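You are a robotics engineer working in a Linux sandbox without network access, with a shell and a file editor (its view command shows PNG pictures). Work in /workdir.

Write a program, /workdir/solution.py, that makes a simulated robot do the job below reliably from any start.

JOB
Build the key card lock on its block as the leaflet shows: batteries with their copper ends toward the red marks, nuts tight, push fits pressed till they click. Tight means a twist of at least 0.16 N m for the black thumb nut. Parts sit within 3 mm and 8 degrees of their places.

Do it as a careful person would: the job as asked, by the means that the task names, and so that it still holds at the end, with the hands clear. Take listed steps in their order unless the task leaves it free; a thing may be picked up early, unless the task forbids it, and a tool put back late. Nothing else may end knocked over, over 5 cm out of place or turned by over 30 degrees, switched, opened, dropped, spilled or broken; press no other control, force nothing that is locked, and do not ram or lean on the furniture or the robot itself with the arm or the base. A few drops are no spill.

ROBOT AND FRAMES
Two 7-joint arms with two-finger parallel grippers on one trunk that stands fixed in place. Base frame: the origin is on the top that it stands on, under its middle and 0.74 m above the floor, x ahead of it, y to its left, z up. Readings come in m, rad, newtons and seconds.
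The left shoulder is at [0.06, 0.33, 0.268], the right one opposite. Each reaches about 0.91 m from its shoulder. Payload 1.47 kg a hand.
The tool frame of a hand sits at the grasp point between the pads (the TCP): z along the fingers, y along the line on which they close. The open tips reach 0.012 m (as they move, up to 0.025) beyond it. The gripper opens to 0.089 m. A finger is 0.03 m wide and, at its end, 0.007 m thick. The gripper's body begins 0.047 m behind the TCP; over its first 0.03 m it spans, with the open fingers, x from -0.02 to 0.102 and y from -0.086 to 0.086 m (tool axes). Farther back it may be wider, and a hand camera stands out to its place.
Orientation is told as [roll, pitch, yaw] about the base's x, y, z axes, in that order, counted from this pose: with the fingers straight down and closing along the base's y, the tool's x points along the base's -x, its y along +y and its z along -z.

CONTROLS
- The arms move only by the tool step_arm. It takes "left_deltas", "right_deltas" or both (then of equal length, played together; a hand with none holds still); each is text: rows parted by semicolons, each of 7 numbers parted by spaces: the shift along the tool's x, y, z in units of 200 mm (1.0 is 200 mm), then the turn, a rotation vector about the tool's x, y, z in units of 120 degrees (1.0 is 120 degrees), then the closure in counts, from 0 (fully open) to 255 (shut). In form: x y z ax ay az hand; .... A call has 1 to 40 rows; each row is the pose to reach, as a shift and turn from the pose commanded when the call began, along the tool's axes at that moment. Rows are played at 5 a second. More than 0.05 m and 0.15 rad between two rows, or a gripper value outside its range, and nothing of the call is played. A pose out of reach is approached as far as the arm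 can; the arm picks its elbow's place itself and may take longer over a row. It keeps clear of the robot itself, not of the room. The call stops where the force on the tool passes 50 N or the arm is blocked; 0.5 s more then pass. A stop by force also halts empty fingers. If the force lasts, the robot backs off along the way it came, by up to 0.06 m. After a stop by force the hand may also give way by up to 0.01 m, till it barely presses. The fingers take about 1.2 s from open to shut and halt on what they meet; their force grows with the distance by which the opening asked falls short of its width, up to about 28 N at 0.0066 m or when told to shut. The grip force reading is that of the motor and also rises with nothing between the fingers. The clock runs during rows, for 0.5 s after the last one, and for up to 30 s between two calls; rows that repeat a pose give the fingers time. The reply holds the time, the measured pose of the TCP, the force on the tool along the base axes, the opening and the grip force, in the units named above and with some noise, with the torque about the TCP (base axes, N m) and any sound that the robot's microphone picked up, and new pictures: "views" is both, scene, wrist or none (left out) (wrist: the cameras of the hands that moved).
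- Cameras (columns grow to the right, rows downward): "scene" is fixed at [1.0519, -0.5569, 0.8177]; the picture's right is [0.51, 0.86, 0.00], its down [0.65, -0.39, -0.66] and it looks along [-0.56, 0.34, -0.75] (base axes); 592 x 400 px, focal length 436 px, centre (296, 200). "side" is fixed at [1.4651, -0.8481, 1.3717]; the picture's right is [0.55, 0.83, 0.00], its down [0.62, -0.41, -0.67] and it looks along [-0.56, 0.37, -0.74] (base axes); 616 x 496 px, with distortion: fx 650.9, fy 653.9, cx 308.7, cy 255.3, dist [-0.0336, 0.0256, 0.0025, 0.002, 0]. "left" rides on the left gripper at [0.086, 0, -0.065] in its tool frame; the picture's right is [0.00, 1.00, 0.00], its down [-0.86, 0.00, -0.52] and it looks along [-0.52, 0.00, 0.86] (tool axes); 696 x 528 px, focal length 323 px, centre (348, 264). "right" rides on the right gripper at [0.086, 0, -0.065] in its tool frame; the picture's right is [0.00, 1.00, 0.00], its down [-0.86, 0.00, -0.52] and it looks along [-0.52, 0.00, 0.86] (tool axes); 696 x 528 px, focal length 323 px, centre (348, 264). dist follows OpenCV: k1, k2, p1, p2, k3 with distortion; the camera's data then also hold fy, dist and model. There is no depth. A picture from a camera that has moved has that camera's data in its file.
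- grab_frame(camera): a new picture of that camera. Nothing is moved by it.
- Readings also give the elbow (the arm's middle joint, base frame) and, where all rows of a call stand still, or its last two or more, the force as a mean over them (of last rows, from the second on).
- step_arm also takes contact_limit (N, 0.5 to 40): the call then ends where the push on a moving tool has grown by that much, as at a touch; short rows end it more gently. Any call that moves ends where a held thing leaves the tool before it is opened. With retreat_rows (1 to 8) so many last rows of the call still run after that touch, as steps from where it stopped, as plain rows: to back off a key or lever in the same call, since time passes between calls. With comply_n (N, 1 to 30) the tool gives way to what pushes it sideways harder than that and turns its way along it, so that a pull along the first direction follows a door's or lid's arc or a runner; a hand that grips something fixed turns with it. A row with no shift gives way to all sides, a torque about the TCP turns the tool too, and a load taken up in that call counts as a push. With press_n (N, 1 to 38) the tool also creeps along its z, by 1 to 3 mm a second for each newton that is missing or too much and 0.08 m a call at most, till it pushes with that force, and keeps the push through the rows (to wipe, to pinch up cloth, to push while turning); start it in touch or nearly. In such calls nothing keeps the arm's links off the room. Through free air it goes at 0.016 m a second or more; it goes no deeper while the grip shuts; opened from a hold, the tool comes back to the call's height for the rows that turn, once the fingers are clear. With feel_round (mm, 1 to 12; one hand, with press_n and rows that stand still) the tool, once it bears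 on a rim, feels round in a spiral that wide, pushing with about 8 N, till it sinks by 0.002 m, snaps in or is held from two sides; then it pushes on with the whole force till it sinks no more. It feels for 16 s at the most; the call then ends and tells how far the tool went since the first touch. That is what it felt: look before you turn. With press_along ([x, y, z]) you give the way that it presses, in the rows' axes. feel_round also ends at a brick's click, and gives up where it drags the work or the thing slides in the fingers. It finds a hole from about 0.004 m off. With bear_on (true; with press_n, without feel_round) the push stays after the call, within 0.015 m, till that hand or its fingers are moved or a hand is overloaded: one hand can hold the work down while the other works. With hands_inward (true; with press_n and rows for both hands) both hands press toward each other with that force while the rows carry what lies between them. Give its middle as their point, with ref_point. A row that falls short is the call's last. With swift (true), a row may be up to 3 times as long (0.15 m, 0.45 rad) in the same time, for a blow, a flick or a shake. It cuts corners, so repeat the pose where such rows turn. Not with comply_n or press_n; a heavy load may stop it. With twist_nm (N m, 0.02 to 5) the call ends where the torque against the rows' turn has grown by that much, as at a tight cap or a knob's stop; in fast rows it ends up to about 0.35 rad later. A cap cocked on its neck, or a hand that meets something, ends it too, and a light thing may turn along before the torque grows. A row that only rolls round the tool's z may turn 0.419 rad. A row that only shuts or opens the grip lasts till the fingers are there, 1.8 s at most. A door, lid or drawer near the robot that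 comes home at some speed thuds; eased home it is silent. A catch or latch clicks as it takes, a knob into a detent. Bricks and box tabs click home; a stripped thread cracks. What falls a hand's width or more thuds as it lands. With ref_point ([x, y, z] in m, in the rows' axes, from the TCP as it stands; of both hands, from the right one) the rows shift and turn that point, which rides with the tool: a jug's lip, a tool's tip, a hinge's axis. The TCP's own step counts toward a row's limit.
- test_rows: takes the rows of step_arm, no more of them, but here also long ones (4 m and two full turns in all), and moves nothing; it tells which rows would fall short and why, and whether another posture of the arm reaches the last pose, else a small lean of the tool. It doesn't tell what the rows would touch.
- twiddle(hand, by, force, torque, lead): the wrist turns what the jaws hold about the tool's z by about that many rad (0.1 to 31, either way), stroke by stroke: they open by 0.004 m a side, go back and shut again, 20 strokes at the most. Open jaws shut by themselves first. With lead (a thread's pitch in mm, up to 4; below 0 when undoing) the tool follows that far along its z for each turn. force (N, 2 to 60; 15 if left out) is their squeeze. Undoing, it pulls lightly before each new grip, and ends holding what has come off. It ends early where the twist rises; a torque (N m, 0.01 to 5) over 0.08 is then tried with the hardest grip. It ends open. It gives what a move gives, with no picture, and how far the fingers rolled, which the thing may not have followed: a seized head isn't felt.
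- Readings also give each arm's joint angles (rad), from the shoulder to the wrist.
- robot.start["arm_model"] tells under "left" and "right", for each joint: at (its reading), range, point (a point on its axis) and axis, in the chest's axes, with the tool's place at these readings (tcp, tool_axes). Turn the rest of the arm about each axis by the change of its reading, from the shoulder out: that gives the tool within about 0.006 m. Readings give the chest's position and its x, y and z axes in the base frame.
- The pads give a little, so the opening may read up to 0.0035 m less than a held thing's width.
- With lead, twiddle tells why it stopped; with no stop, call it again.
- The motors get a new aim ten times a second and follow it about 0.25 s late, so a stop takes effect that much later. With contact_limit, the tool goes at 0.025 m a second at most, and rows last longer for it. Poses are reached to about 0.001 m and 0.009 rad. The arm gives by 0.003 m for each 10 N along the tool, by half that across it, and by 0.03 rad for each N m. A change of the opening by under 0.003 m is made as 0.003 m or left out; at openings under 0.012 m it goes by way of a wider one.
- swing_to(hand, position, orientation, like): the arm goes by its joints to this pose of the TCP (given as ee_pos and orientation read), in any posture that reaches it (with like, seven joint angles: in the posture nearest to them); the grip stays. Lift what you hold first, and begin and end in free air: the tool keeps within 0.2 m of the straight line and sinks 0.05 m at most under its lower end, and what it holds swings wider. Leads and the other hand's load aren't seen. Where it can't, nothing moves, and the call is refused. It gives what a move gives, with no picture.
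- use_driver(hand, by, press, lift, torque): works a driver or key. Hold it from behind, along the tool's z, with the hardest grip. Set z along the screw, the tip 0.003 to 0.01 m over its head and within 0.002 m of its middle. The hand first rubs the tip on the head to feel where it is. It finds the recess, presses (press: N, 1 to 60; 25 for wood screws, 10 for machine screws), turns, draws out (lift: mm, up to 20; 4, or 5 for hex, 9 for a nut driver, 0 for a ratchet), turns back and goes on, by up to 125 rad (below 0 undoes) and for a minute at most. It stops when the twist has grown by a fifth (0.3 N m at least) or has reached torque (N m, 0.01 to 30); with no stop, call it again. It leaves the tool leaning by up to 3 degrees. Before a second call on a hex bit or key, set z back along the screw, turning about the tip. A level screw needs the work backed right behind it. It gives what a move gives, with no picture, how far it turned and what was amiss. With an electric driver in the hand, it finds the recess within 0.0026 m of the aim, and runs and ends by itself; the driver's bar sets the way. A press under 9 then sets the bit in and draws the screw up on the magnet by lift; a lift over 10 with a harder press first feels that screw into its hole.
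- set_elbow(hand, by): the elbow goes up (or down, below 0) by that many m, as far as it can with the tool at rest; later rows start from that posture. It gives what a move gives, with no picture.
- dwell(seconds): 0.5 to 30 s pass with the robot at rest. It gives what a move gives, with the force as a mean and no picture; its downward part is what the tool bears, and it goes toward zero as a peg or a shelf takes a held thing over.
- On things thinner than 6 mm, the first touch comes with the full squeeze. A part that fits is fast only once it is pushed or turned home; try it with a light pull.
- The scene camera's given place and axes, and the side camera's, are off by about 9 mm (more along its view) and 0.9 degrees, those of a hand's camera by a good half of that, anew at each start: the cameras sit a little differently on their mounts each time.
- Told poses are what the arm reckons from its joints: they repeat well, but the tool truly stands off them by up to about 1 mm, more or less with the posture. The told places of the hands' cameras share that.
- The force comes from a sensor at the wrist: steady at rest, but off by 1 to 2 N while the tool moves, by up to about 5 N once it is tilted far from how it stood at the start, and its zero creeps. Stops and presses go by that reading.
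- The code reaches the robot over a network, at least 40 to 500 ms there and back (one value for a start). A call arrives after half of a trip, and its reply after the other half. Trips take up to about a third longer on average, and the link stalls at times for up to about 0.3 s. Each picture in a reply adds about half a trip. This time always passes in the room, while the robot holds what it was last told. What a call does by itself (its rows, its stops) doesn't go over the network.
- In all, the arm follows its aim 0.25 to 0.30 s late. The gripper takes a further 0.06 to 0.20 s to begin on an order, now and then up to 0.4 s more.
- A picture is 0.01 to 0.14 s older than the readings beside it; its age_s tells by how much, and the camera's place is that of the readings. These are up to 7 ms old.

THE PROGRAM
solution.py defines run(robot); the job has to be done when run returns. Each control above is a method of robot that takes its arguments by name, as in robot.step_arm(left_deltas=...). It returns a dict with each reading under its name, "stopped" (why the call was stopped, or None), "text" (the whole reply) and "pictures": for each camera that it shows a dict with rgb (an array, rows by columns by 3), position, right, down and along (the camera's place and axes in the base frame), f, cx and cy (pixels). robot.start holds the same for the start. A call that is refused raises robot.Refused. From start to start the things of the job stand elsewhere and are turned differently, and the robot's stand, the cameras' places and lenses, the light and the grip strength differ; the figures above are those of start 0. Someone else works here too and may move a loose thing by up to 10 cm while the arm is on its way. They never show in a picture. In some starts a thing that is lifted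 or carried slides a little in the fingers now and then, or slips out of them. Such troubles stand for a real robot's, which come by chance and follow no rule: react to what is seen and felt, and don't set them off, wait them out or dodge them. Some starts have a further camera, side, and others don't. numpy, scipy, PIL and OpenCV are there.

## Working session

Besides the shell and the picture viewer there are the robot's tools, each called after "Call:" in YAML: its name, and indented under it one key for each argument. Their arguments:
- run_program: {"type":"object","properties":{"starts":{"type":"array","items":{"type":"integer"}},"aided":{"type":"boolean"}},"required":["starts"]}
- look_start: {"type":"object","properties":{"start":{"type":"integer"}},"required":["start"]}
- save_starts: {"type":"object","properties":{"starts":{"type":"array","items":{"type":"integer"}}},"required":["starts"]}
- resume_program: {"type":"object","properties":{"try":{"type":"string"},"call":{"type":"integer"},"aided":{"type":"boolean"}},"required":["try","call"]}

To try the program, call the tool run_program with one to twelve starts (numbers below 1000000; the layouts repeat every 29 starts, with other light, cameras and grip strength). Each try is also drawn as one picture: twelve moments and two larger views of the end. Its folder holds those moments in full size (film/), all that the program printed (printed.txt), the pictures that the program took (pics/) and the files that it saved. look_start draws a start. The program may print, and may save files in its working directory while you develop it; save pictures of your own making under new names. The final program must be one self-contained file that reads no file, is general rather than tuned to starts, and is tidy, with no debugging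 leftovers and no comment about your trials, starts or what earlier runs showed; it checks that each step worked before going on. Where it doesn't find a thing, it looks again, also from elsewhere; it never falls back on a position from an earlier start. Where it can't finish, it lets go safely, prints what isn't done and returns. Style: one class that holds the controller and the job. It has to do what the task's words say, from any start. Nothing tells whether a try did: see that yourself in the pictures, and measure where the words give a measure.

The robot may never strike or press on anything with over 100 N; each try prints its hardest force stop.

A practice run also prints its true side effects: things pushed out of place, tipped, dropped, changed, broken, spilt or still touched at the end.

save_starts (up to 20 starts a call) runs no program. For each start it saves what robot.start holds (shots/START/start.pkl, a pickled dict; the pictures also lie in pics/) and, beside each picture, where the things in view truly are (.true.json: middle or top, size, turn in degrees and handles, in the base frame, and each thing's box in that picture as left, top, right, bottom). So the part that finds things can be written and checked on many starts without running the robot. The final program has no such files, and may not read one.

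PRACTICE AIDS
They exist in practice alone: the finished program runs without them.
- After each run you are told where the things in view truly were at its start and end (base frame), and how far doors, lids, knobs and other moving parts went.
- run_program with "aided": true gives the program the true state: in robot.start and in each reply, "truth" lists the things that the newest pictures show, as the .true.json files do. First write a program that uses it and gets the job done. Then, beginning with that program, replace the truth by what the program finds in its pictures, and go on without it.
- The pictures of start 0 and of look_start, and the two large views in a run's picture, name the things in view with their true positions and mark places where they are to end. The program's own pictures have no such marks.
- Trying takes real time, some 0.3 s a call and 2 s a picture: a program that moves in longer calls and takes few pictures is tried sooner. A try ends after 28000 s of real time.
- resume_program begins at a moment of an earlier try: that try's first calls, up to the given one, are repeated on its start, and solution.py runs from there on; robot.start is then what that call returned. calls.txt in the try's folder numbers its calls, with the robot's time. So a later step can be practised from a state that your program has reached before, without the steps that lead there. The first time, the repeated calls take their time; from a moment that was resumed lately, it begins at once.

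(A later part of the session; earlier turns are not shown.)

```bash
cd /workdir; cat dev/s3b_find.py dev/s3c_askew.py
```

```text
# ---------------------------------------------------------------- finding things by their colours

def tint(rgb):
    """Brightness, redness and blueness, on scales on which a change of the light only adds to them."""
    return (np.log(rgb + 20) @ np.array([[1 / 3, 1, 0], [1 / 3, -1, -1], [1 / 3, 0, 1]])).astype(np.float32)


def mat_tint(view, block):
    """The tint of the mat, which tells what the light is like. Till the block is found, the mat is taken to be the
    greenest of the pale areas."""
    if block is not None:
        pixels = project(view, apply(block, grid(*MAT, 0.005)))
        pixels = pixels[sample(view.clear, pixels) > 0.9]
        if len(pixels) > 30:
            return np.median(tint(sample(view.rgb, pixels)), axis=0)
    areas = tint(cv2.medianBlur(view.rgb.astype(np.uint8), 15)[::4, ::4].reshape(-1, 3).astype(float))
    areas = areas[(np.abs(areas - (4.8, 0, -0.15)) < (0.8, 0.2, 0.25)).all(1)]
    if len(areas) < 100:
        return tint(FACING_UP[0])
    mat = np.median(areas[np.argsort(areas @ (0, 2, 1))[:len(areas) // 15]], axis=0)
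    for _ in range(2):
        mat = np.median(areas[np.argsort(np.linalg.norm((areas - mat)[:, 1:], axis=1))[:len(areas) // 5]], axis=0)
    return mat


def paint_maps(view, block):
    """How likely (0 to 255) each pixel is to show each paint and not the ground, which is pale and smooth."""
    seen = tint(cv2.GaussianBlur(view.rgb, (0, 0), 0.7)) - mat_tint(view, block)
    soft = cv2.GaussianBlur(seen, (0, 0), 1.2)
    rough = cv2.morphologyEx(soft, cv2.MORPH_GRADIENT, np.ones((5, 5))) @ np.float32([1, 2, 2])
    bare = (np.abs(soft - (-0.2, 0.04, 0)) < (0.75, 0.12, 0.2)).all(2) & (rough < 0.18)
    bare = cv2.morphologyEx(np.uint8(bare), cv2.MORPH_OPEN, np.ones((9, 9)))
    _, labels, stats, _ = cv2.connectedComponentsWithStats(bare)
    bare = np.float32((labels > 0) & (stats[labels, cv2.CC_STAT_AREA] > 2500))[..., None]
    sums = np.dstack([soft * bare, bare])
    sums = cv2.GaussianBlur(sums, (0, 0), 3) + 0.01 * cv2.GaussianBlur(sums, (0, 0), 15)
    ground = sums[..., :3] / (sums[..., 3:] + 1e-5)

    def nearness(wanted, sigma):
        return 1 / (1 + np.square(np.square(seen - np.float32(wanted)) @ np.float32(1 / sigma ** 2) / 5))

    def painted(colour, shine):
        wanted = tint(colour) - tint(FACING_UP[0])
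        hue = np.abs(wanted) * (0, 0.2, 0.3) + 0.12 * np.abs(wanted[1:]).sum() * np.array([0, 1, 1])
        return nearness(wanted, (0.25 * shine ** 0.5, 0.02, 0.03) + hue)

    raised_off = 1 - nearness(ground, np.array([0.08, 0.03, 0.04]))
    return np.array([np.uint8(255 * np.maximum(painted(up, shine), painted(side, shine)) * raised_off)
                     for up, side, shine in zip(FACING_UP, FACING_SIDE, SHINE)])


def uncovered(view, scene):
    """1 at the pixels that show neither a thing of the scene nor the gripper, else 0."""
    height, width = view.rgb.shape[:2]
    pixels = np.stack(np.meshgrid(np.arange(1.5, width, 4), np.arange(1.5, height, 4)), -1)
    free = trace(view, pixels.reshape(-1, 2), [*scene, *view.hides])[3].reshape(pixels.shape[:2]) < 0
    return cv2.resize(cv2.erode(free.astype(np.float32), np.ones((2, 2))), (width, height))


def likeness(views, shape, frame, shifts=np.zeros((1, 3))):
    """How well each paint of a shape shows where it should and not next to that, with frame moved by each shift."""
    pad = np.array([1, 1, 0]) * (0.004 + 0.04 * shape.radius)
    cloud = np.random.default_rng(0).uniform(shape.low - pad, shape.high + pad, (220, 3))
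    agreed, seen = np.zeros(len(shifts)), np.full(len(shifts), 0.1)
    for view in views:
        eye = apply(inv(frame), view.camera[:3, 3])
        rays = (cloud - eye) / np.linalg.norm(cloud - eye, axis=1)[:, None]
        depth, which, _ = cast(shape, eye, rays)
        hit = np.isfinite(depth)
        points = np.where(hit[:, None], eye + rays * np.where(hit, depth, 0)[:, None], cloud)
        paint = np.where(hit, shape.paint[which], 0)
        beside, group = paint[np.where(hit & (paint != paint[:, None]), rays @ rays.T, -1).argmax(1)], hit * (which + 1)
        weight, bordering = (np.bincount(group)[group] + 6.0) ** -0.6, (beside != paint) & (beside > 0)
        own, other = (part / max(part.sum(), 1e-9) for part in (weight * hit, weight * bordering))
        pixels = np.rint(project(view, apply(frame, points)[:, None] + shifts)).astype(int)
        inside = in_picture(view, pixels, 0)
        columns, rows = np.moveaxis(pixels * inside[..., None], -1, 0)
        clear = view.clear[rows, columns] * inside
        agreed += own @ (view.paints[paint[:, None], rows, columns] * clear)
        agreed -= other @ (view.paints[beside[:, None], rows, columns] * clear)
        seen += own @ clear
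    return agreed / seen / 255


def best_views(views, points, count=3):
    """The views that show these points most clearly and steeply."""
    middle = points.mean(0)
    merits = [sample(view.clear, project(view, points)).mean() * np.cos(slant(middle - view.camera[:3, 3]))
              / np.sqrt(pixel_size(view, middle)) for view in views]
    return [views[k] for k in np.argsort(merits)[::-1][:count] if merits[k] >= 0.5 * max(merits)]


def likely_spots(views, shape, spots):
    """Those of the spots for a shape's biggest solid round which the views show its paints."""
    paints, width, shown, seen = list(set(shape.paint)), 0.7 * (shape.high - shape.low)[:2].min(), 0, 0.2
    for view in views:
        pixels = project(view, spots)
        clear, size = sample(view.clear, pixels), int(width / pixel_size(view, spots.mean(0))) + 1
        shown = shown + clear * sample(cv2.blur(view.paints[paints].max(0), (size, size)), pixels)
        seen = seen + clear
    return spots[shown > 90 * seen]


def read_colours(views, scene, block):
    for view in views:
        view.clear = uncovered(view, scene)
        if view.paints is None:
            view.paints = paint_maps(view, block)


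def judge(views, shape, frame, others, span, turn):
    """Refines a rough pose, and scores it by the edges and the colours that it explains."""
    frame = seek(views[0], shape, frame, others, span, turn)
    about = pose(apply(frame, shape.centre))
    frame = fit(views, shape, frame, others, about=about, windows=(4, 2.5, 1.5, 1)).frame
    fits = [fit([view], shape, frame, others, (MM, MM, 0, 0, 0, 0.03), about, (1.5, 1)) for view in views]
    weights = [sum(edges.weight.sum() for edges in found.matched) + 1e-9 for found in fits]
    share = np.average([found.share for found in fits], weights=weights)
    return SimpleNamespace(frame=frame, share=share, score=share + likeness(views, shape, frame)[0])


def search(views, shape, lying, area, others, count, alike=1):
    """The best matches of a shape that lies so, in any turn, the best first.

    The area is a frame with a range along its x and y. alike counts the turns in which the shape looks the same."""
    if not views:
        return []
    step, core = max(0.0025, 0.06 * shape.radius), apply(lying, shape.mid[shape.half.prod(1).argmax()])
    lying = pose(-core * (1, 1, 0)) @ lying
    spots = likely_spots(views, shape, apply(area[0], grid(*area[1:], step)) * (1, 1, 0) + core * (0, 0, 1))
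    spots = spots[distances(others, spots) > 0.002]
    tiles, found = np.unique(np.floor(spots / max(0.1, shape.radius * 2)), axis=0, return_inverse=True)[1].ravel(), []
    for tile in np.unique(tiles):
        middle = spots[tiles == tile].mean(0)
        shifts = spots[tiles == tile] - middle
        covered = shifts[:, None] + grid((-1, 1), (-1, 1), 1) * shape.radius / 2
        near = best_views(views, middle + covered.reshape(-1, 3))
        for turn in np.linspace(0, 2 * np.pi / alike, int(np.pi / alike * shape.radius / step) + 1, endpoint=False):
            frame = flat(*middle[:2], 0, turn) @ lying
            colour = likeness(near, shape, frame, shifts)
            good = np.flatnonzero(colour > max(0.15, 0.6 * colour.max()))
            matched = [visible_edges(view, shape, frame, [], most=80, hidden=False) for view in near if len(good)]
            scores = [edge_scores(edges, frame, shifts[good], 0.6 * step / pixel_size(edges.view, middle))
                      for edges in matched if len(edges.points) > 12]
            if scores:
                on, seen = np.sum(scores, axis=0)
                score = colour[good] + on / (seen + 3)
                found += [(score[k], pose(shifts[good[k]]) @ frame, near) for k in np.argsort(-score)[:12]]
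    rough = []
    for _, frame, near in sorted(found, key=lambda entry: -entry[0]):
        if len(rough) < count and all(apart(shape, frame, other) > 0.4 * shape.radius or gap(frame, other)[1] > 1.2
                                      for other, _ in rough):
            rough.append((frame, near))
    matches = [judge(near, shape, frame, others, 0.2 * shape.radius, step / shape.radius) for frame, near in rough]
    return sorted(matches, key=lambda match: -match.score)


def apart(shape, frame, other):
    return np.linalg.norm(apply(frame, shape.centre) - apply(other, shape.centre))


def around(point, reach):
    return pose(point), (-reach, reach), (-reach, reach)


# ---------------------------------------------------------------- finding a part that has fallen and may lie anyhow

SIDES = np.array([rot((0, 0, k * GOLDEN_ANGLE)) @ (np.sqrt(1 - z * z), 0, z)
                  for k, z in enumerate(np.linspace(-1, 1, 200))])


@lru_cache(maxsize=None)
def aspects(name):
    """What a part shows toward each of the sides: points spread over its picture, their paints, and the area."""
    shape, rng, shown = SHAPES[name], np.random.default_rng(0), []
    disc = rng.permutation(grid((-1, 1), (-1, 1), 0.03)) * shape.radius
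    for side in SIDES:
        rays = disc @ Rotation.align_vectors([(0, 0, 1)], [side])[0].as_matrix() - 10 * side
        rays /= np.linalg.norm(rays, axis=1)[:, None]
        depth, which, _ = cast(shape, shape.centre + 10 * side, rays)
        hits = np.flatnonzero(np.isfinite(depth))
        some = np.resize(hits, 64)
        shown.append((10 * side + rays[some] * depth[some, None], shape.paint[which[some]], len(hits) / len(disc)))
    return [np.array(column) for column in zip(*shown)]


def read_strangeness(view, scene, block):
    """Notes in a view how far off the known things are, and how little they account for the colour of each pixel."""
    size = view.rgb.shape[1::-1]
    pixels = np.stack(np.meshgrid(np.arange(1, size[0], 3), np.arange(1, size[1], 3)), -1)
    traced = trace(view, pixels.reshape(-1, 2), [*scene, *view.hides])
    depth, paint = (value.reshape(pixels.shape[:2]) for value in traced[:2])
    rays = rays_of(view, pixels.reshape(-1, 2)).reshape(*paint.shape, 3)
    ground = view.camera[:3, 3] + rays * (view.camera[2, 3] - MAT_TOP) / np.maximum(-rays[..., 2:], 0.01)
    known = 255 * cv2.resize(np.uint8((margin(block, ground) < 0) & (paint == 0)), size)
    for index in np.unique(paint[paint > 0]):
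        expected = cv2.resize(cv2.dilate(np.uint8(paint == index), np.ones((3, 3))), size)
        known = np.maximum(known, expected * view.paints[index])
    view.depth = cv2.resize(np.float32(np.minimum(depth, 9)), size, interpolation=cv2.INTER_NEAREST)
    view.strange = np.float32(1 - 0.75 * known / 255) / 255


def evidence(view, points, paints):
    """How much a view speaks for (above 0) or against these paints at these points; 0 where it doesn't show them."""
    pixels = np.rint(project(view, points)).astype(int)
    inside = in_picture(view, pixels, 0)
    columns, rows = np.moveaxis(pixels * inside[..., None], -1, 0)
    shown = inside & (np.linalg.norm(points - view.camera[:3, 3], axis=-1) < view.depth[rows, columns] + MM)
    return shown * (view.paints[paints, rows, columns] * view.strange[rows, columns] - 0.35)


def covering(views, name, middles, turns):
    """How well a part covers pixels of its colours that nothing else accounts for, in each of many poses."""
    (points, paints, areas), total = aspects(name), 0
    for view in views:
        side = (np.einsum('ni,nij->nj', view.camera[:3, 3] - middles, turns) @ SIDES.T).argmax(1)
        placed = middles[:, None] + points[side] @ turns.transpose(0, 2, 1)
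        sunk = placed[..., 2] < MAT_TOP - MM
        total = total + areas[side] * (evidence(view, placed, paints[side]) - 2 * sunk).mean(1)
    return total


def unlike(name, frame, other):
    """How different two poses of a part are, as a share of its size."""
    turn = min(gap(frame @ pose(turn=alike), other)[1] for alike in KINDS[name].alike)
    return apart(SHAPES[name], frame, other) / SHAPES[name].radius + 0.5 * turn


def rough_poses(views, name, area, most):
    """The poses that its colours suggest for a part over an area, found by trial and improvement from many seeds."""
    shape, rng, spots, count = SHAPES[name], np.random.default_rng(0), [], 400
    for height in np.arange(0.004, 0.11, 0.004) if views else []:
        layer = apply(area[0], grid(*area[1:], 0.004)) * (1, 1, 0) + (0, 0, MAT_TOP + height)
        spots += list(layer[sum(evidence(view, layer[:, None], np.unique(shape.paint)).max(1) for view in views) > 0.4])
    if not spots:
        return []
    cells = np.floor(np.array(spots) / shape.radius)
    _, cell, crowd = np.unique(cells, axis=0, return_inverse=True, return_counts=True)
    chance = crowd[cell.ravel()] ** -0.5
    middles, turns = rng.choice(spots, count, p=chance / chance.sum()), np.tile(np.eye(3), (count, 1, 1))
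    scores, found = np.full(count, -np.inf), []
    for angle in np.r_[[3] * 30, np.geomspace(0.6, 0.03, 150)]:
        shifts, twists = rng.normal(size=(2, count, 3)) * rng.random((2, count, 1))
        moved = middles + shifts * min(angle, 0.3) * 0.4 * shape.radius
        turned = Rotation.from_rotvec(twists * angle).as_matrix() @ turns
        score = covering(views, name, moved, turned)
        better = score > scores
        middles[better], turns[better], scores[better] = moved[better], turned[better], score[better]
    for k in np.argsort(-scores):
        frame = pose(middles[k], turns[k]) @ pose(-shape.centre)
        if scores[k] > 0 and len(found) < most and all(unlike(name, frame, other) > 0.3 for other in found):
            found.append(frame)
    return found


def refined(views, name, frame, others):
    """Two matches from a rough pose: the part askew, which has to show more clearly, and lying level on something."""
    shape = SHAPES[name]
    views = best_views(views, outline([(shape, frame)])[::20])

    def fitted(start, rise, tilt):
        return fit(views, shape, start, others, (0.01, 0.01, rise, tilt, tilt, 0.3), pose(apply(start, shape.centre)),
                   (6, 4, 4, 2.5, 1.5, 1)).frame

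    askew = judge(views, shape, fitted(frame, 0.01, 0.3), others, MM, 0)
    askew.score -= 0.1 + 50 * max(0.0, -ground_gap(shape, askew.frame) - MM)
    level = settled(name, askew.frame)
    level = on_mat(shape, level) if ground_gap(shape, level) < 0.006 else fitted(level, 0.01, 0)
    return askew, judge(views, shape, level, others, 3 * MM, 0.1)


def wrong_way_round(views, frame):
    """How likely a nut's ends are mixed up in this pose: its bottom has a dark hole, and its top has none."""
    angle, doubt = np.pi * spread(12), 0.0
    circle = np.hstack([np.cos(angle), np.sin(angle), 0 * angle])
    ring, spots = 6.5 * MM * circle, MM * (0.7 * circle + grid((-3, 3), (-3, 3), 1)[:, None])
    for view, end in product(views, BOTH):
        face = frame @ pose((1 + end) * SHAPES['nut'].centre)
        eye = apply(inv(face), view.camera[:3, 3])
        pixels = [project(view, apply(face, points)) for points in (ring, spots)]
        light, dark = (np.sqrt(sample(view.rgb, some).mean(-1)) for some in pixels)
        shown = sample(view.depth, pixels[0]).min() > np.linalg.norm(eye) - 0.006
        facing = max(0.0, end * eye[2] / np.linalg.norm(eye) - 0.25)
        doubt += end * shown * facing * (0.75 * np.median(light) - dark.mean(1).min())
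    return 0.5 + 0.5 * np.tanh(3 * doubt)


def showing(views, name, frame):
    """How much the views speak for a part in this pose, on average over its picture."""
    (points, paints, _), middle = aspects(name), apply(frame, SHAPES[name].centre)
    sides = [((view.camera[:3, 3] - middle) @ frame[:3, :3] @ SIDES.T).argmax() for view in views]
    return np.mean([evidence(view, middle + points[k] @ frame[:3, :3].T, paints[k]) for view, k in zip(views, sides)])


def merit(views, name, match):
    """How far to believe a match of a lost part.

    Colours don't make up for edges, most parts land upright, and it has to show more than the known things explain."""
    score = match.score - (0.4 * wrong_way_round(views, match.frame) if name == 'nut' else 0)
    doubt = tilt_of(match.frame) * {'battery': 0, 'cover': 0.08}.get(name, 0.012)
    doubt += 5 * np.clip(0.09 - showing(views, name, match.frame), 0, 0.1)
    return min(score, 1.7 * match.share + 0.2 * (score - 1)) - doubt
```

```bash
cd /workdir; cat dev/s1_geo.py | sed -n 1,221p; cat dev/ed.py; cat /tmp/c.py; cat dev/t_plan.py; cat dev/cp.py
```

```text
"""Builds the key card lock on its test block.

Every thing of the kit is known by its shape, made of boxes and cylinders. The shapes are matched to the
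pictures, first by their colours to find them and then by their edges to measure them. The hand cameras are
calibrated on the block. Lengths are in metres, except in the tables of shapes, which are in millimetres.
"""
from functools import lru_cache
from itertools import islice, product
from types import SimpleNamespace

import cv2
import numpy as np
from scipy.spatial.transform import Rotation

MM = 1e-3
DEG = np.pi / 180
DOWN = np.diag([-1.0, 1.0, -1.0])


# ---------------------------------------------------------------- frames

def rot(vector):
    return cv2.Rodrigues(np.asarray(vector, float))[0]


def rotvec(matrix):
    return Rotation.from_matrix(matrix[:3, :3]).as_rotvec()


def pose(xyz=(0, 0, 0), turn=(0, 0, 0)):
    frame = np.eye(4)
    frame[:3, :3] = turn if np.ndim(turn) == 2 else rot(turn)
    frame[:3, 3] = xyz
    return frame


def flat(x, y, z, yaw=0.0):
    return pose((x, y, z), (0, 0, yaw))


def inv(frame):
    return pose(-frame[:3, :3].T @ frame[:3, 3], frame[:3, :3].T)


def apply(frame, points):
    return np.asarray(points, float) @ frame[:3, :3].T + frame[:3, 3]


def raised(frame, by):
    return pose((0, 0, by)) @ frame


def yaw_of(frame):
    return np.arctan2(frame[1, 0], frame[0, 0])


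def slant(direction):
    """Angle between a direction and straight down."""
    return np.arccos(np.clip(-direction[2] / np.linalg.norm(direction), -1, 1))


def tilt_of(frame):
    return slant(-frame[:3, 2])


def wrap(angle):
    return (angle + np.pi) % (2 * np.pi) - np.pi


def gap(a, b):
    """Distance and angle between two poses."""
    return np.linalg.norm(a[:3, 3] - b[:3, 3]), np.linalg.norm(rotvec(inv(a) @ b))


def between(a, b, share):
    step = inv(a) @ b
    return a @ pose(step[:3, 3] * share, rotvec(step) * share)


# ---------------------------------------------------------------- shapes

# colour facing up, colour facing sideways, and by what factor it may be lighter or darker (metals mirror the room)
PAINT = {
    'mat': ((132, 140, 122), (90, 96, 83), 1.2), 'wood': ((95, 65, 42), (45, 36, 25), 1),
    'plate': ((180, 185, 180), (110, 113, 106), 1), 'black': ((28, 27, 26), (11, 11, 11), 1),
    'red': ((235, 80, 45), (120, 35, 15), 1), 'white': ((226, 225, 212), (200, 198, 188), 1),
    'blue': ((75, 138, 202), (30, 70, 115), 1), 'copper': ((100, 48, 10), (70, 38, 12), 1.5),
    'green': ((14, 110, 50), (5, 60, 25), 1), 'orange': ((240, 150, 70), (110, 52, 11), 1),
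    'steel': ((105, 95, 84), (110, 112, 100), 1.8), 'brass': ((115, 75, 8), (62, 48, 11), 1.5),
    'bronze': ((92, 72, 43), (69, 63, 37), 1.3), 'grey': ((56, 55, 53), (18, 19, 17), 1),
    'pine': ((180, 152, 110), (140, 115, 78), 1), 'hole': ((32, 28, 22), (32, 28, 22), 1),
}
PAINTS = list(PAINT)
FACING_UP, FACING_SIDE, SHINE = (np.array([PAINT[name][k] for name in PAINTS], float) for k in range(3))


def box(x0, x1, y0, y1, z0, z1, paint, weight=1.0):
    """A solid; its weight tells how much its edges count in a fit."""
    low, high = np.sort([[x0, y0, z0], [x1, y1, z1]], axis=0) * MM
    return low, high, -1, PAINTS.index(paint), weight


def cylinder(axis, u, v, radius, start, end, paint, weight=1.0):
    low, high = [u - radius, v - radius], [u + radius, v + radius]
    low.insert(axis, start)
    high.insert(axis, end)
    return np.array(low) * MM, np.array(high) * MM, axis, PAINTS.index(paint), weight


def rim(x0, x1, y, wall, z0, z1, paint, weight=1.0):
    return [box(x0, x0 + wall, -y, y, z0, z1, paint, weight), box(x1 - wall, x1, -y, y, z0, z1, paint, weight),
            box(x0, x1, -y, wall - y, z0, z1, paint, weight), box(x0, x1, y - wall, y, z0, z1, paint, weight)]


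def make_shape(solids, spacing=1.2 * MM):
    """A rigid thing, with points spread along the sharp edges of its solids."""
    low, high, axis, paint, weight = (np.array(column) for column in zip(*solids))
    mid, half, centre = (low + high) / 2, (high - low) / 2, (low.min(0) + high.max(0)) / 2
    counts = np.maximum(2, np.round(2 * half / spacing)).astype(int)
    points, tangents, owner, unit = [np.zeros((0, 3))], [np.zeros((0, 3))], [], np.eye(3)
    for k in np.flatnonzero(weight > 0):
        for a in (range(3) if axis[k] < 0 else [axis[k]]):
            b, c = (a + 1) % 3, (a + 2) % 3
            if axis[k] < 0:
                row = spread(counts[k, a]) * half[k, a] * unit[a]
                lines = [(row + sb * half[k, b] * unit[b] + sc * half[k, c] * unit[c], np.tile(unit[a], (len(row), 1)))
                         for sb in (-1, 1) for sc in (-1, 1)]
            else:
                angle = np.pi * spread(3 * counts[k, b] + 4)
                ring = half[k, b] * (np.cos(angle) * unit[b] + np.sin(angle) * unit[c])
                lines = [(ring + side * half[k, a] * unit[a], np.cos(angle) * unit[c] - np.sin(angle) * unit[b])
                         for side in (-1, 1)]
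            for edge, tangent in lines:
                points.append(mid[k] + edge)
                tangents.append(tangent)
                owner += [k] * len(edge)
    points, signs = np.vstack(points), np.array(list(product((-1, 1), repeat=3)))
    corners = (mid[axis < 0, None] + half[axis < 0, None] * signs).reshape(-1, 3)
    return SimpleNamespace(solids=solids, mid=mid, half=half, axis=axis, paint=paint, weight=weight, counts=counts,
                           low=low.min(0), high=high.max(0), centre=centre, radius=np.linalg.norm(high.max(0) - centre),
                           points=points, tangents=np.vstack(tangents), owner=np.array(owner, int),
                           outline=np.vstack([corners, points[::len(points) // 250 + 1]]))


def spread(count):
    return ((np.arange(count) + 0.5) / count * 2 - 1)[:, None]


def edge_points(shape, eye):
    """Points on the sharp edges and on the outlines of the cylinders as seen from eye."""
    points, tangents, owner = [shape.points], [shape.tangents], [shape.owner]
    for k in np.flatnonzero((shape.weight > 0) & (shape.axis >= 0)):
        a = shape.axis[k]
        along, count = np.eye(3)[a], shape.counts[k, a]
        out = (eye - shape.mid[k]) * (1 - along)
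        ratio = shape.half[k, (a + 1) % 3] / (np.linalg.norm(out) + 1e-9)
        cos = min(1.0, ratio)
        for side in (-1, 1):
            flank = (cos * out + side * np.sqrt(1 - cos * cos) * np.cross(along, out)) * ratio
            points.append(shape.mid[k] + flank + spread(count) * shape.half[k, a] * along)
            tangents.append(np.tile(along, (count, 1)))
            owner.append(np.full(count, k))
    return np.vstack(points), np.vstack(tangents), np.concatenate(owner)


def cast(shape, eye, rays):
    """Distance, solid and surface normal at which each unit ray from eye first meets the shape."""
    best, which, normal = np.full(len(rays), np.inf), np.zeros(len(rays), int), np.zeros((len(rays), 3))
    for k, axis in enumerate(shape.axis):
        to, half = shape.mid[k] - eye, shape.half[k]
        near = np.flatnonzero(to @ to - np.maximum(rays @ to, 0) ** 2 <= half @ half)
        if not len(near):
            continue
        ray = rays[near] + 1e-12
        enter, leave = (to - np.sign(ray) * half) / ray, (to + np.sign(ray) * half) / ray
        b, c = (axis + 1) % 3, (axis + 2) % 3
        if axis >= 0:
            square, dot = ray[:, b] ** 2 + ray[:, c] ** 2, ray[:, b] * to[b] + ray[:, c] * to[c]
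            rest = dot * dot - square * (to[b] ** 2 + to[c] ** 2 - half[b] ** 2)
            root = np.sqrt(np.maximum(rest, 0))
            enter[:, b] = enter[:, c] = np.where(rest > 0, (dot - root) / square, np.inf)
            leave[:, b] = leave[:, c] = (dot + root) / square
        distance, face = enter.max(1), enter.argmax(1)
        hit = (distance < leave.min(1)) & (distance > 0) & (distance < best[near])
        distance, face, ray, near = distance[hit], face[hit], ray[hit], near[hit]
        facing = -np.eye(3)[face] * np.sign(ray)
        if axis >= 0:
            outward = (ray * distance[:, None] - to) * (1 - np.eye(3)[axis]) / half[b]
            facing = np.where((face == axis)[:, None], facing, outward)
        best[near], which[near], normal[near] = distance, k, facing
    return best, which, normal


def distances(scene, points, beyond=0.08):
    """Signed distance of each point from the nearest thing of a scene, a list of (shape, pose)."""
    least = np.full(len(points), beyond)
    for shape, frame in scene:
        local = apply(inv(frame), points)
        near = np.flatnonzero((np.maximum(shape.low - local, local - shape.high) < beyond).all(1))
        offset = np.abs(local[near, None] - shape.mid)
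        out = offset - shape.half
        for k in np.flatnonzero(shape.axis >= 0):
            b, c = (shape.axis[k] + 1) % 3, (shape.axis[k] + 2) % 3
            out[:, k, b], out[:, k, c] = np.hypot(offset[:, k, b], offset[:, k, c]) - shape.half[k, b], -1
        signed = np.linalg.norm(np.maximum(out, 0), axis=2) + np.minimum(out.max(2), 0)
        least[near] = np.minimum(least[near], signed.min(1))
    return least


def outline(scene):
    return np.vstack([apply(frame, shape.outline) for shape, frame in scene])


def riding(load, tool):
    return [(shape, tool @ frame) for shape, frame in load]


def clearance(scene, other):
    return min(distances(scene, outline(other)).min(), distances(other, outline(scene)).min())


def sub(f,a,b,n=1):
    f='/workdir/dev/'+f
    s=open(f).read(); assert s.count(a)>=1,(f,a); assert n!=1 or s.count(a)==1,('many',f,a); open(f,'w').write(s.replace(a,b))
def between(f,a,b,new):
    f='/workdir/dev/'+f
    s=open(f).read(); i=s.index(a); j=s.index(b,i+1) if b else len(s); open(f,'w').write(s[:i]+new+s[j:])
exec(open('/workdir/dev/data.py').read())
ims=[]
for n,c in ((227,274),(228,446),(231,480),(228,237)):
    r,v=get('035',n,c); ps=load_parts(r)
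    ims.append(draw(v,[(p.shape,p.frame) for p in ps if p.name=='cover']))
    if r['who']=='confirm':
        p=[p for p in ps if p.name=='cover'][0]; o=scene_of(r,ps,p); read_colours([v],o,r['block'])
        for span in (0.001,0.004):
            m=judge([v],p.shape,p.frame,o,span,26*span); print(n,span,m.share,m.score,show(m.frame,p.frame))
        for m in search([v],p.shape,p.frame,around(apply(p.frame,p.shape.centre),0.11),o,3,np.inf): print('  s',m.share,m.score,show(m.frame,p.frame))
mosaic(ims,2)
import sys,os,json,glob,pickle,time
sys.path.insert(0,'/workdir/dev'); os.chdir('/tmp')
exec(open('/workdir/dev/sol.py').read()+open('/workdir/dev/xdev.py').read())
LOG=sys.stdout
def offline(n):
    st=pickle.load(open(f'/workdir/shots/{n}/start.pkl','rb'))
    T=json.load(open(f'/workdir/shots/0/pics/000_scene.true.json'))['things']
    B0=true_frame(T[0],BLOCK)
    b=[t for f in glob.glob(f'/workdir/shots/{n}/pics/000_*.true.json') for t in json.load(open(f))['things'] if t['name']=='lock test block'][0]
    st['truth']=T
    d=Dev(SimpleNamespace(start=st,Refused=Exception)); d.from_truth()
    M=true_frame(b,BLOCK)@inv(B0); d.block=M@d.block
    for p in d.parts: p.frame=M@p.frame
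    d.rests=[(a,M@f) for a,f in d.rests]
    d.hand=min(HANDS, key=lambda h: np.linalg.norm(d.block[:3, 3] - d.arms[h].points[0])); d.arm.correction=np.eye(4)
    return d
if __name__=='__main__':
  for n in map(int,sys.argv[1:]):
    d=offline(n); print('== start',n)
    for name,kind in KINDS.items():
        for seat in kind.seats:
            part,p=d.choose(name,seat)
            if p: d.hand=p.hand; d.arm.correction=np.eye(4)
            part.frame=d.block@seat; part.seat=seat
import sys
A=sys.argv[1:]; sys.argv=['x','lever']
exec(open('/workdir/dev/t_lying.py').read().replace("if __name__=='__main__':","if 0:").replace('A=sys.argv[1:]','_A=A; A=["lever"]')); A=_A
def from_cp(run,n,name):
    d=Dev(SimpleNamespace(start={},Refused=Exception),f'/workdir/runs/{run}_start{n}/cp_{name}.pkl'); return d
def from_view(run,n,cp,call):
    d=from_cp(run,n,cp); f=open(f'/workdir/runs/{run}_start{n}/views.pkl','rb')
    while (r:=pickle.load(f))['call']<call: pass
    return d,r
say=lambda *a: (sys.stdout.write(' '.join(map(str,a))+'\n'),sys.stdout.flush())
```

```bash
cd /workdir; cp -r dev /tmp/dev_035; sed -n 1,214p dev/s3_vision.py | grep -n "def visible_edges" -A 32; grep -n "def fit" -A 45 dev/s3_vision.py; cat dev/s4_arm.py | sed -n 75,143p
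```

```text
58:def visible_edges(view, shape, frame, others, most=900, hidden=True):
59-    """The edge points of a shape that the view should show clearly, with the change of colour across them."""
60-    eye, scene = view.camera[:3, 3], [(shape, frame), *others, *view.hides * hidden]
61-    local, tangent, owner = edge_points(shape, apply(inv(frame), eye))
62-    world = apply(frame, local)
63-    pixel, depth = project(view, world), np.linalg.norm(world - eye, axis=1)
64-    keep = np.flatnonzero(in_picture(view, pixel))
65-    keep = keep[::len(keep) // (5 * most) + 1]
66-    keep = keep[trace(view, pixel[keep], scene)[0] > depth[keep] - 0.3 * MM]
67-    along = project(view, world[keep] + tangent[keep] @ frame[:3, :3].T * MM) - pixel[keep]
68-    length = np.linalg.norm(along, axis=1) + 1e-9
69-    normal = along[:, ::-1] * (1, -1) / length[:, None]
70-    probes = pixel[keep, None] + normal[:, None] * np.array([-2.2, -0.7, 0.7, 2.2])[:, None]
71-    _, paint, colour, seen = trace(view, probes.reshape(-1, 2), scene)
72-    paint, colour, seen = paint.reshape(-1, 4), colour.reshape(-1, 4, 3), seen.reshape(-1, 4)
73-    contrast = np.linalg.norm(colour[:, 2] - colour[:, 1], axis=1)
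74-    clutter = np.linalg.norm(colour[:, [0, 3]] - colour[:, [1, 2]], axis=2).max(1)
75-    good = (contrast > 14) & (clutter < 0.6 * contrast + 25) & (seen[:, 1:3] == 0).any(1)
76-    keep, contrast, colour, shine = keep[good], contrast[good], colour[good], SHINE[paint[good], None]
77-    hues = np.array([colour[:, 2] * shine[:, 2] ** k - colour[:, 1] / shine[:, 1] ** k for k in (-1, 0, 1)])
78-    facing, normal = np.minimum(1, length[good] * depth[keep] / view.f / MM), normal[good]
79-    weight = shape.weight[owner[keep]] * facing * np.clip(contrast / 80, 0.4, 1)
80-    parallel = np.linalg.multi_dot([normal, normal.T * weight, normal]) * normal / (weight.sum() + 1e-9)
81-    return SimpleNamespace(
82-        view=view, points=local[keep], pixel=pixel[keep], normal=normal, contrast=contrast,
83-        hues=(hues / np.linalg.norm(hues, axis=2, keepdims=True)).astype(np.float32),
84-        brightness=colour.mean((1, 2)), weight=weight * 0.6 / (parallel.sum(1) + 0.1))
85-
86-
87-def edge_strength(edges, slope):
88-    """How strongly colour slopes of shape (point, place, 3) resemble the changes that the edges should show."""
89-    return np.maximum(slope @ edges.hues.transpose(1, 2, 0), 0).max(-1)
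90-
131:def fit(views, shape, frame, others=(), sigmas=ON_TABLE, about=None, windows=(4, 2.5, 1.5, 1)):
132-    """Fits a shape's pose to the edges in the views.
133-
134-    sigmas tell how far it may shift along and turn about the axes of the frame about (its own, if none is given).
135-    The result holds the pose, the share of its edges that were found, and the matched edges."""
136-    about, sigmas = frame if about is None else about, np.array(sigmas, float)
137-    free = np.flatnonzero(sigmas)
138-
139-    def moved(values):
140-        twist = np.zeros(6)
141-        twist[free] = values
142-        return about @ pose(twist[:3], twist[3:]) @ inv(about) @ frame
143-
144-    def residuals(values):
145-        at = moved(values)
146-        return np.concatenate([misses(edges, at) for edges in matched])
147-
148-    values, matched = np.zeros(len(free)), []
149-    for within in windows:
150-        matched = [visible_edges(view, shape, moved(values), others) for view in views]
151-        matched = [match_edges(edges, within) for edges in matched if len(edges.points) > 12]
152-        if not matched:
153-            return SimpleNamespace(frame=frame, share=0.0, matched=[])
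154-        weights = np.concatenate([edges.weight * edges.trust for edges in matched])
155-        values = robust_step(residuals, weights * 80 / (80 + weights.sum()), sigmas[free], values, 0.6 * within)
156-    share = weights @ np.exp(-0.5 * residuals(values) ** 2) / sum(edges.weight.sum() for edges in matched)
157-    return SimpleNamespace(frame=moved(values), share=share, matched=matched)
158-
159-
160-def edge_scores(edges, frame, shifts, blur):
161-    """How much edge weight lies on edges of the blurred picture, and how much is seen, for each shift of frame."""
162-    view, blur = edges.view, max(1.0, round(2 * blur) / 2)
163-    if blur != view.blur:
164-        soft = cv2.GaussianBlur(view.rgb, (0, 0), blur)
165-        view.blur, view.slopes = blur, [cv2.Sobel(soft, -1, 1 - k, k, scale=blur / 4) for k in (0, 1)]
166-    pixels = project(view, apply(frame, edges.points)[:, None] + shifts)
167-    slope = sum(sample(view.slopes[k], pixels) * edges.normal[:, k, None, None] for k in (0, 1))
168-    full = np.minimum(0.3 * edges.contrast + 5, 35)[:, None]
169-    return edges.weight @ np.tanh(edge_strength(edges, slope) / full), edges.weight @ in_picture(view, pixels)
170-
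171-
172-def pixel_size(view, point):
173-    return np.linalg.norm(point - view.camera[:3, 3]) / view.f
174-
175-
176-def grid(x, y, step):
def pointing(yaw, lean=0.0):
    """The tool's axes when it points down and then leans toward its camera."""
    return rot((0, 0, yaw)) @ DOWN @ rot((0, lean, 0))


def tips_on(point, yaw, lean):
    """The tool's pose in which the closed fingertips, or their lower edge if they lean, rest on a point."""
    return pose(point, pointing(yaw, lean)) @ pose((0.015 * np.sign(lean), 0, -tip_reach(0)))


def line(start, end, step=0.035, turn=0.12):
    distance, angle = gap(start, end)
    count = max(1, int(np.ceil(max(distance / step, angle / turn))))
    return [between(start, end, k / count) for k in range(1, count + 1)]


def way_up(tool):
    """The most upward direction in which the fingers can leave a thing that lies between them.

    If one finger is under the thing, they have to draw back instead, and twice as far."""
    up = np.array([0, 0, 1]) - tool[2, 1] * tool[:3, 1]
    return up / np.linalg.norm(up) if up[2] > 0.1 else -2 * tool[:3, 2]


def grasp_axes(grip):
    """The ways in which the tool may be turned in a grip, in the part's frame."""
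    if grip.spin is None:
        across, closings = np.roll(grip.closing, 1), [grip.closing, -grip.closing]
    else:
        across, closings = grip.spin, [rot(grip.spin * angle) @ grip.closing for angle in np.arange(0, 360, 15) * DEG]
    return [np.array([across, closing, np.cross(across, closing)]).T @ rot((0, angle, 0))
            for closing in closings for angle in np.arange(0, 360, 7.5) * DEG]


def best_hold(shape, grip, axes, floors):
    """The tool's pose on a part that gives the pads the best hold, and how good that hold is.

    The fingers keep clear of what juts out beside the gripped faces, and above the floors. Each floor is the part's
    pose and the height that the fingertips have to keep there."""
    aside, depth = np.arange(-12, 13)[:, None] * MM, np.arange(0, 30, 0.25) * MM
    juts = (shape.outline - grip.centre) @ axes
    juts = juts[np.abs(np.abs(juts[:, 1]) - grip.width / 2 - 0.012) < 0.011]
    deepest = np.where(np.abs(juts[:, 0] - aside) < 0.0158, juts[:, 2], 1).min(1, initial=1, keepdims=True)
    tips, free = grip.centre + aside[..., None] * axes[:, 0] + depth[:, None] * axes[:, 2], depth < deepest - 1.5 * MM
    for frame, height in floors:
        dip = np.abs(frame[2, :3] @ axes[:, :2]) @ (0.015, grip.width / 2 + 0.012)
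        free &= apply(frame, tips)[..., 2] - dip >= height
    if not free.any():
        return None, 0.0
    tips = tips[free]
    (aside, _, depth), patch = ((tips - grip.centre) @ axes).T, grip.patch @ axes
    inside = np.minimum(0.015 - np.abs(patch[:, :1] - aside), depth - patch[:, 2:])
    quality = np.clip(inside / 0.003, 0, 1).mean(0)
    best = np.argmax(quality - 8 * np.abs(aside) - 2 * np.abs(depth - 0.009))
    return pose(tips[best] - axes[:, 2] * tip_reach(grip.width), axes), quality[best]


def squeezed(grip, in_hand):
    """A part's pose in the hand once the fingers have centred it and turned it flat against the pads."""
    if grip.spin is None:
        closing = in_hand[:3, :3] @ grip.closing
        turn = np.cross(closing, (0, np.sign(closing[1]), 0))
    else:
        axis = in_hand[:3, :3] @ grip.spin
        turn = np.cross(axis, axis * (1, 0, 1))
    centre = apply(in_hand, grip.centre)
    return pose(centre * (1, 0, 1), turn) @ pose(-centre) @ in_hand
```

```bash
cd /workdir; cat dev/t_case.py; cat dev/t_lying.py; cat dev/build.sh; cat dev/t_confirm.py; ls runs/035_start226 runs/035_start228 | grep cp_; df -h /workdir /tmp | cat
```

```text
# t_case.py RUN:START:checkpoint ...: planner chain from a checkpoint
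exec(open('/workdir/dev/cp.py').read())
for a in A:
    run,n,cp=a.split(':'); d=from_cp(run,n,cp); name=cp.split('_')[1]; t=time.process_time()
    if not d.loose(name): say(a,'missing'); continue
    p=d.loose(name)[-1]
    if name=='spindle': p.frame=rolled_flat(p.frame)
    say(a,(apply(inv(d.block)@p.frame,p.shape.centre)/MM).round(),'up',p.frame[2,:3].round(2),end:='',' > '.join(chain(d,p)),'%.0fs'%(time.process_time()-t))
# t_lying.py names [seed] [least gap mm] [starts]: planner on parts that lie in every way near their places
import sys
A=sys.argv[1:]; sys.argv=sys.argv[:1]
exec(open('/workdir/dev/t_plan.py').read().split("if __name__")[0])
LOG=open('/dev/null','w')
seed=int(A[1]) if len(A)>1 else 0; GAP=float(A[2])*MM if len(A)>2 else 0.007; STARTS=list(map(int,A[3].split(','))) if len(A)>3 else (0,3,9,22)
def setup(name,k,n):
    rng=np.random.default_rng([seed,k,n,len(name)]); d=offline(n)
    for nm,kind in KINDS.items():
        if nm==name: break
        for seat in kind.seats:
            p=d.loose(nm)[0]; p.frame=d.block@seat; p.seat=seat
    part=d.loose(name)[0]; c=apply(part.frame,part.shape.centre); yaw0=yaw_of(part.frame)
    while True:
        a,r=rng.uniform(0,6.28),rng.uniform(0.0,0.1)
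        yaw=yaw0+rng.uniform(-0.3,0.3) if name in('lever','cover','holder') else rng.uniform(0,6.28)
        f=flat(c[0]+r*np.cos(a),c[1]+r*np.sin(a),0,yaw)@LIES[name][k]
        on=np.min((MAT - apply(inv(d.block), apply(f,part.shape.centre))[:2, None]) * BOTH)
        room=clearance(d.obstacles(part),[(part.shape,f)])
        if GAP<room<GAP+(1 if GAP>0.005 else 0.006) and on>0.01: break
    part.frame=f
    return d,part,room
def chain(d,part):
    out=[]; name=part.name
    for k in range(8):
        keep=d.loose; d.loose=lambda nm:[part]; _,p=d.choose(name,KINDS[name].seats[0]); d.loose=keep
        s=lambda p:'%s%.0f g%d %.0f/%.0f'%(p.hand[0],p.cost,[g is p.grip for g in part.kind.grips+part.kind.spare].index(True),slant((part.frame@p.grasp)[:3,2])/DEG,slant((p.place@p.grasp)[:3,2])/DEG)
        if p: out.append('D '+s(p)); break
        p=d.plan_halt(part,KINDS[name].seats[0])
        if not p:
            d.touch=d.press=d.move=d.hover=d.release=lambda *a,**k:None; d.confirm=lambda q,_:q.frame
            def take(q,pl): q.in_hand=inv(pl.grasp); out.append('shunt %s %s x%.0f'%(q.name,((pl.place-q.frame)[:3,3]@d.block[:3,:2]/MM).round(),pl.grasp[0,3]/MM)); q.frame=pl.place
            d.take=take; f0=part.frame
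            try: d.make_room(part); out.append('NONE'); break
            except RuntimeError as e:
                if 'clear' in str(e): d.parts.append(part); out.append('drag %s'%((part.frame-f0)[:3,3]@d.block[:3,:2]/MM).round())
                continue
        out.append('h %s t%.0f'%(s(p),tilt_of(p.place)/DEG))
        f=settled(name,p.place@pose(turn=0.06*np.cross(p.place[2,:3],part.frame[2,:3]))); part.frame=raised(f,-ground_gap(part.shape,f))
    else: out.append('LOOP')
    return out
if __name__=='__main__':
  for key in A[0].split(','):
    name=key.rstrip('0123456789')
    for k in [int(c) for c in key[len(name):]] or range(len(LIES[name])):
      res=[]
      for n in STARTS:
        d,part,room=setup(name,k,n); t=time.process_time(); out=chain(d,part)
        res.append('[%d r%.0f %s %.0fs]'%(n,room/MM,' > '.join(out),time.process_time()-t))
      sys.stdout.write('%s%d '%(name,k)+' '.join(res)+'\n'); sys.stdout.flush()
cd /workdir/dev; F="s1_geo.py s2_kit.py s3_vision.py s3b_find.py s3c_askew.py s4_arm.py s5_job.py"; [ $# = 0 ] && set s6_run.py; cat $F "$@" > ../solution.py; cat $F > sol.py; python -c "import ast;ast.parse(open('../solution.py').read())"
exec(open('/workdir/dev/data.py').read())
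class T(LockBuilder):
    def __init__(s): s.last_seen={}
    def look(s): return s.v
res={}; errs={}
for d in sorted(sum((glob.glob(f'/workdir/runs/{a}') for a in sys.argv[1:]),[])):
    run,n=d.split('/')[-1].split('_start'); R=records(d,'views'); prev=None
    for r in R:
        was,prev=prev,r
        if r['who']!='confirm': continue
        s=T(); s.parts=load_parts(r); s.block=r['block']; s.rests=[(RESTS[a],f) for a,f in r['rests']]; s.v=vw(run,n,r)
        p=min((p for p in s.parts if p.seat is None),key=lambda p:np.linalg.norm((apply(p.frame,p.kind.grips[0].centre)-r['tool'][:3,3])[:2]))
        off=min([np.linalg.norm(t['centre']-apply(p.frame,p.shape.centre)) for t in things_of(r['truth']) if TRUE_NAMES.get(t['name'])==p.name]+[1])/MM
        low=was['who']=='confirm' and was['tool'][2,3]>r['tool'][2,3]+0.02 and r['call']-was['call']<4
        f0=p.frame
        try:
            f=s.confirm(p,low); m=apart(p.shape,f,f0)/MM; ok=m<3 or not low
            e=min([np.linalg.norm((t['centre']-apply(f,p.shape.centre))[:2]) for t in things_of(r['truth']) if TRUE_NAMES.get(t['name'])==p.name]+[1])/MM
            errs.setdefault((p.name,low),[]).append(m if low else e)
        except RuntimeError: ok,m=False,-1
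        res[low,ok,off<4]=res.get((low,ok,off<4),0)+1
        if off>4 or not ok: print(run,n,r['call'],low,p.name,'off %.1f moved %.1f'%(off,m),'accepted' if ok else 'lost')
print(res)
for k,v in sorted(errs.items()): print(k,len(v),'med %.1f max %.1f'%(np.median(v),max(x for x in v if x<500)))
cp_104_holder.pkl
cp_143_holder.pkl
cp_193_holder.pkl
cp_239_holder.pkl
cp_298_holder.pkl
cp_369_holder.pkl
cp_392_battery.pkl
cp_450_battery.pkl
cp_46_holder.pkl
cp_476_reader.pkl
cp_536_reader.pkl
cp_590_reader.pkl
cp_640_reader.pkl
cp_686_reader.pkl
cp_736_reader.pkl
cp_782_reader.pkl
cp_832_reader.pkl
cp_148_reader.pkl
cp_191_reader.pkl
cp_237_reader.pkl
cp_287_reader.pkl
cp_333_reader.pkl
cp_383_reader.pkl
cp_429_reader.pkl
cp_439_motor.pkl
cp_46_reader.pkl
cp_502_motor.pkl
cp_549_motor.pkl
cp_600_motor.pkl
cp_647_motor.pkl
cp_698_motor.pkl
cp_745_motor.pkl
cp_796_motor.pkl
cp_843_motor.pkl
cp_854_follower.pkl
cp_94_reader.pkl
cp_960_follower.pkl
Filesystem      Size  Used Avail Use% Mounted on
/dev/vda        252G   19G   63G  24% /
/dev/vda        252G   19G   63G  24% /
```

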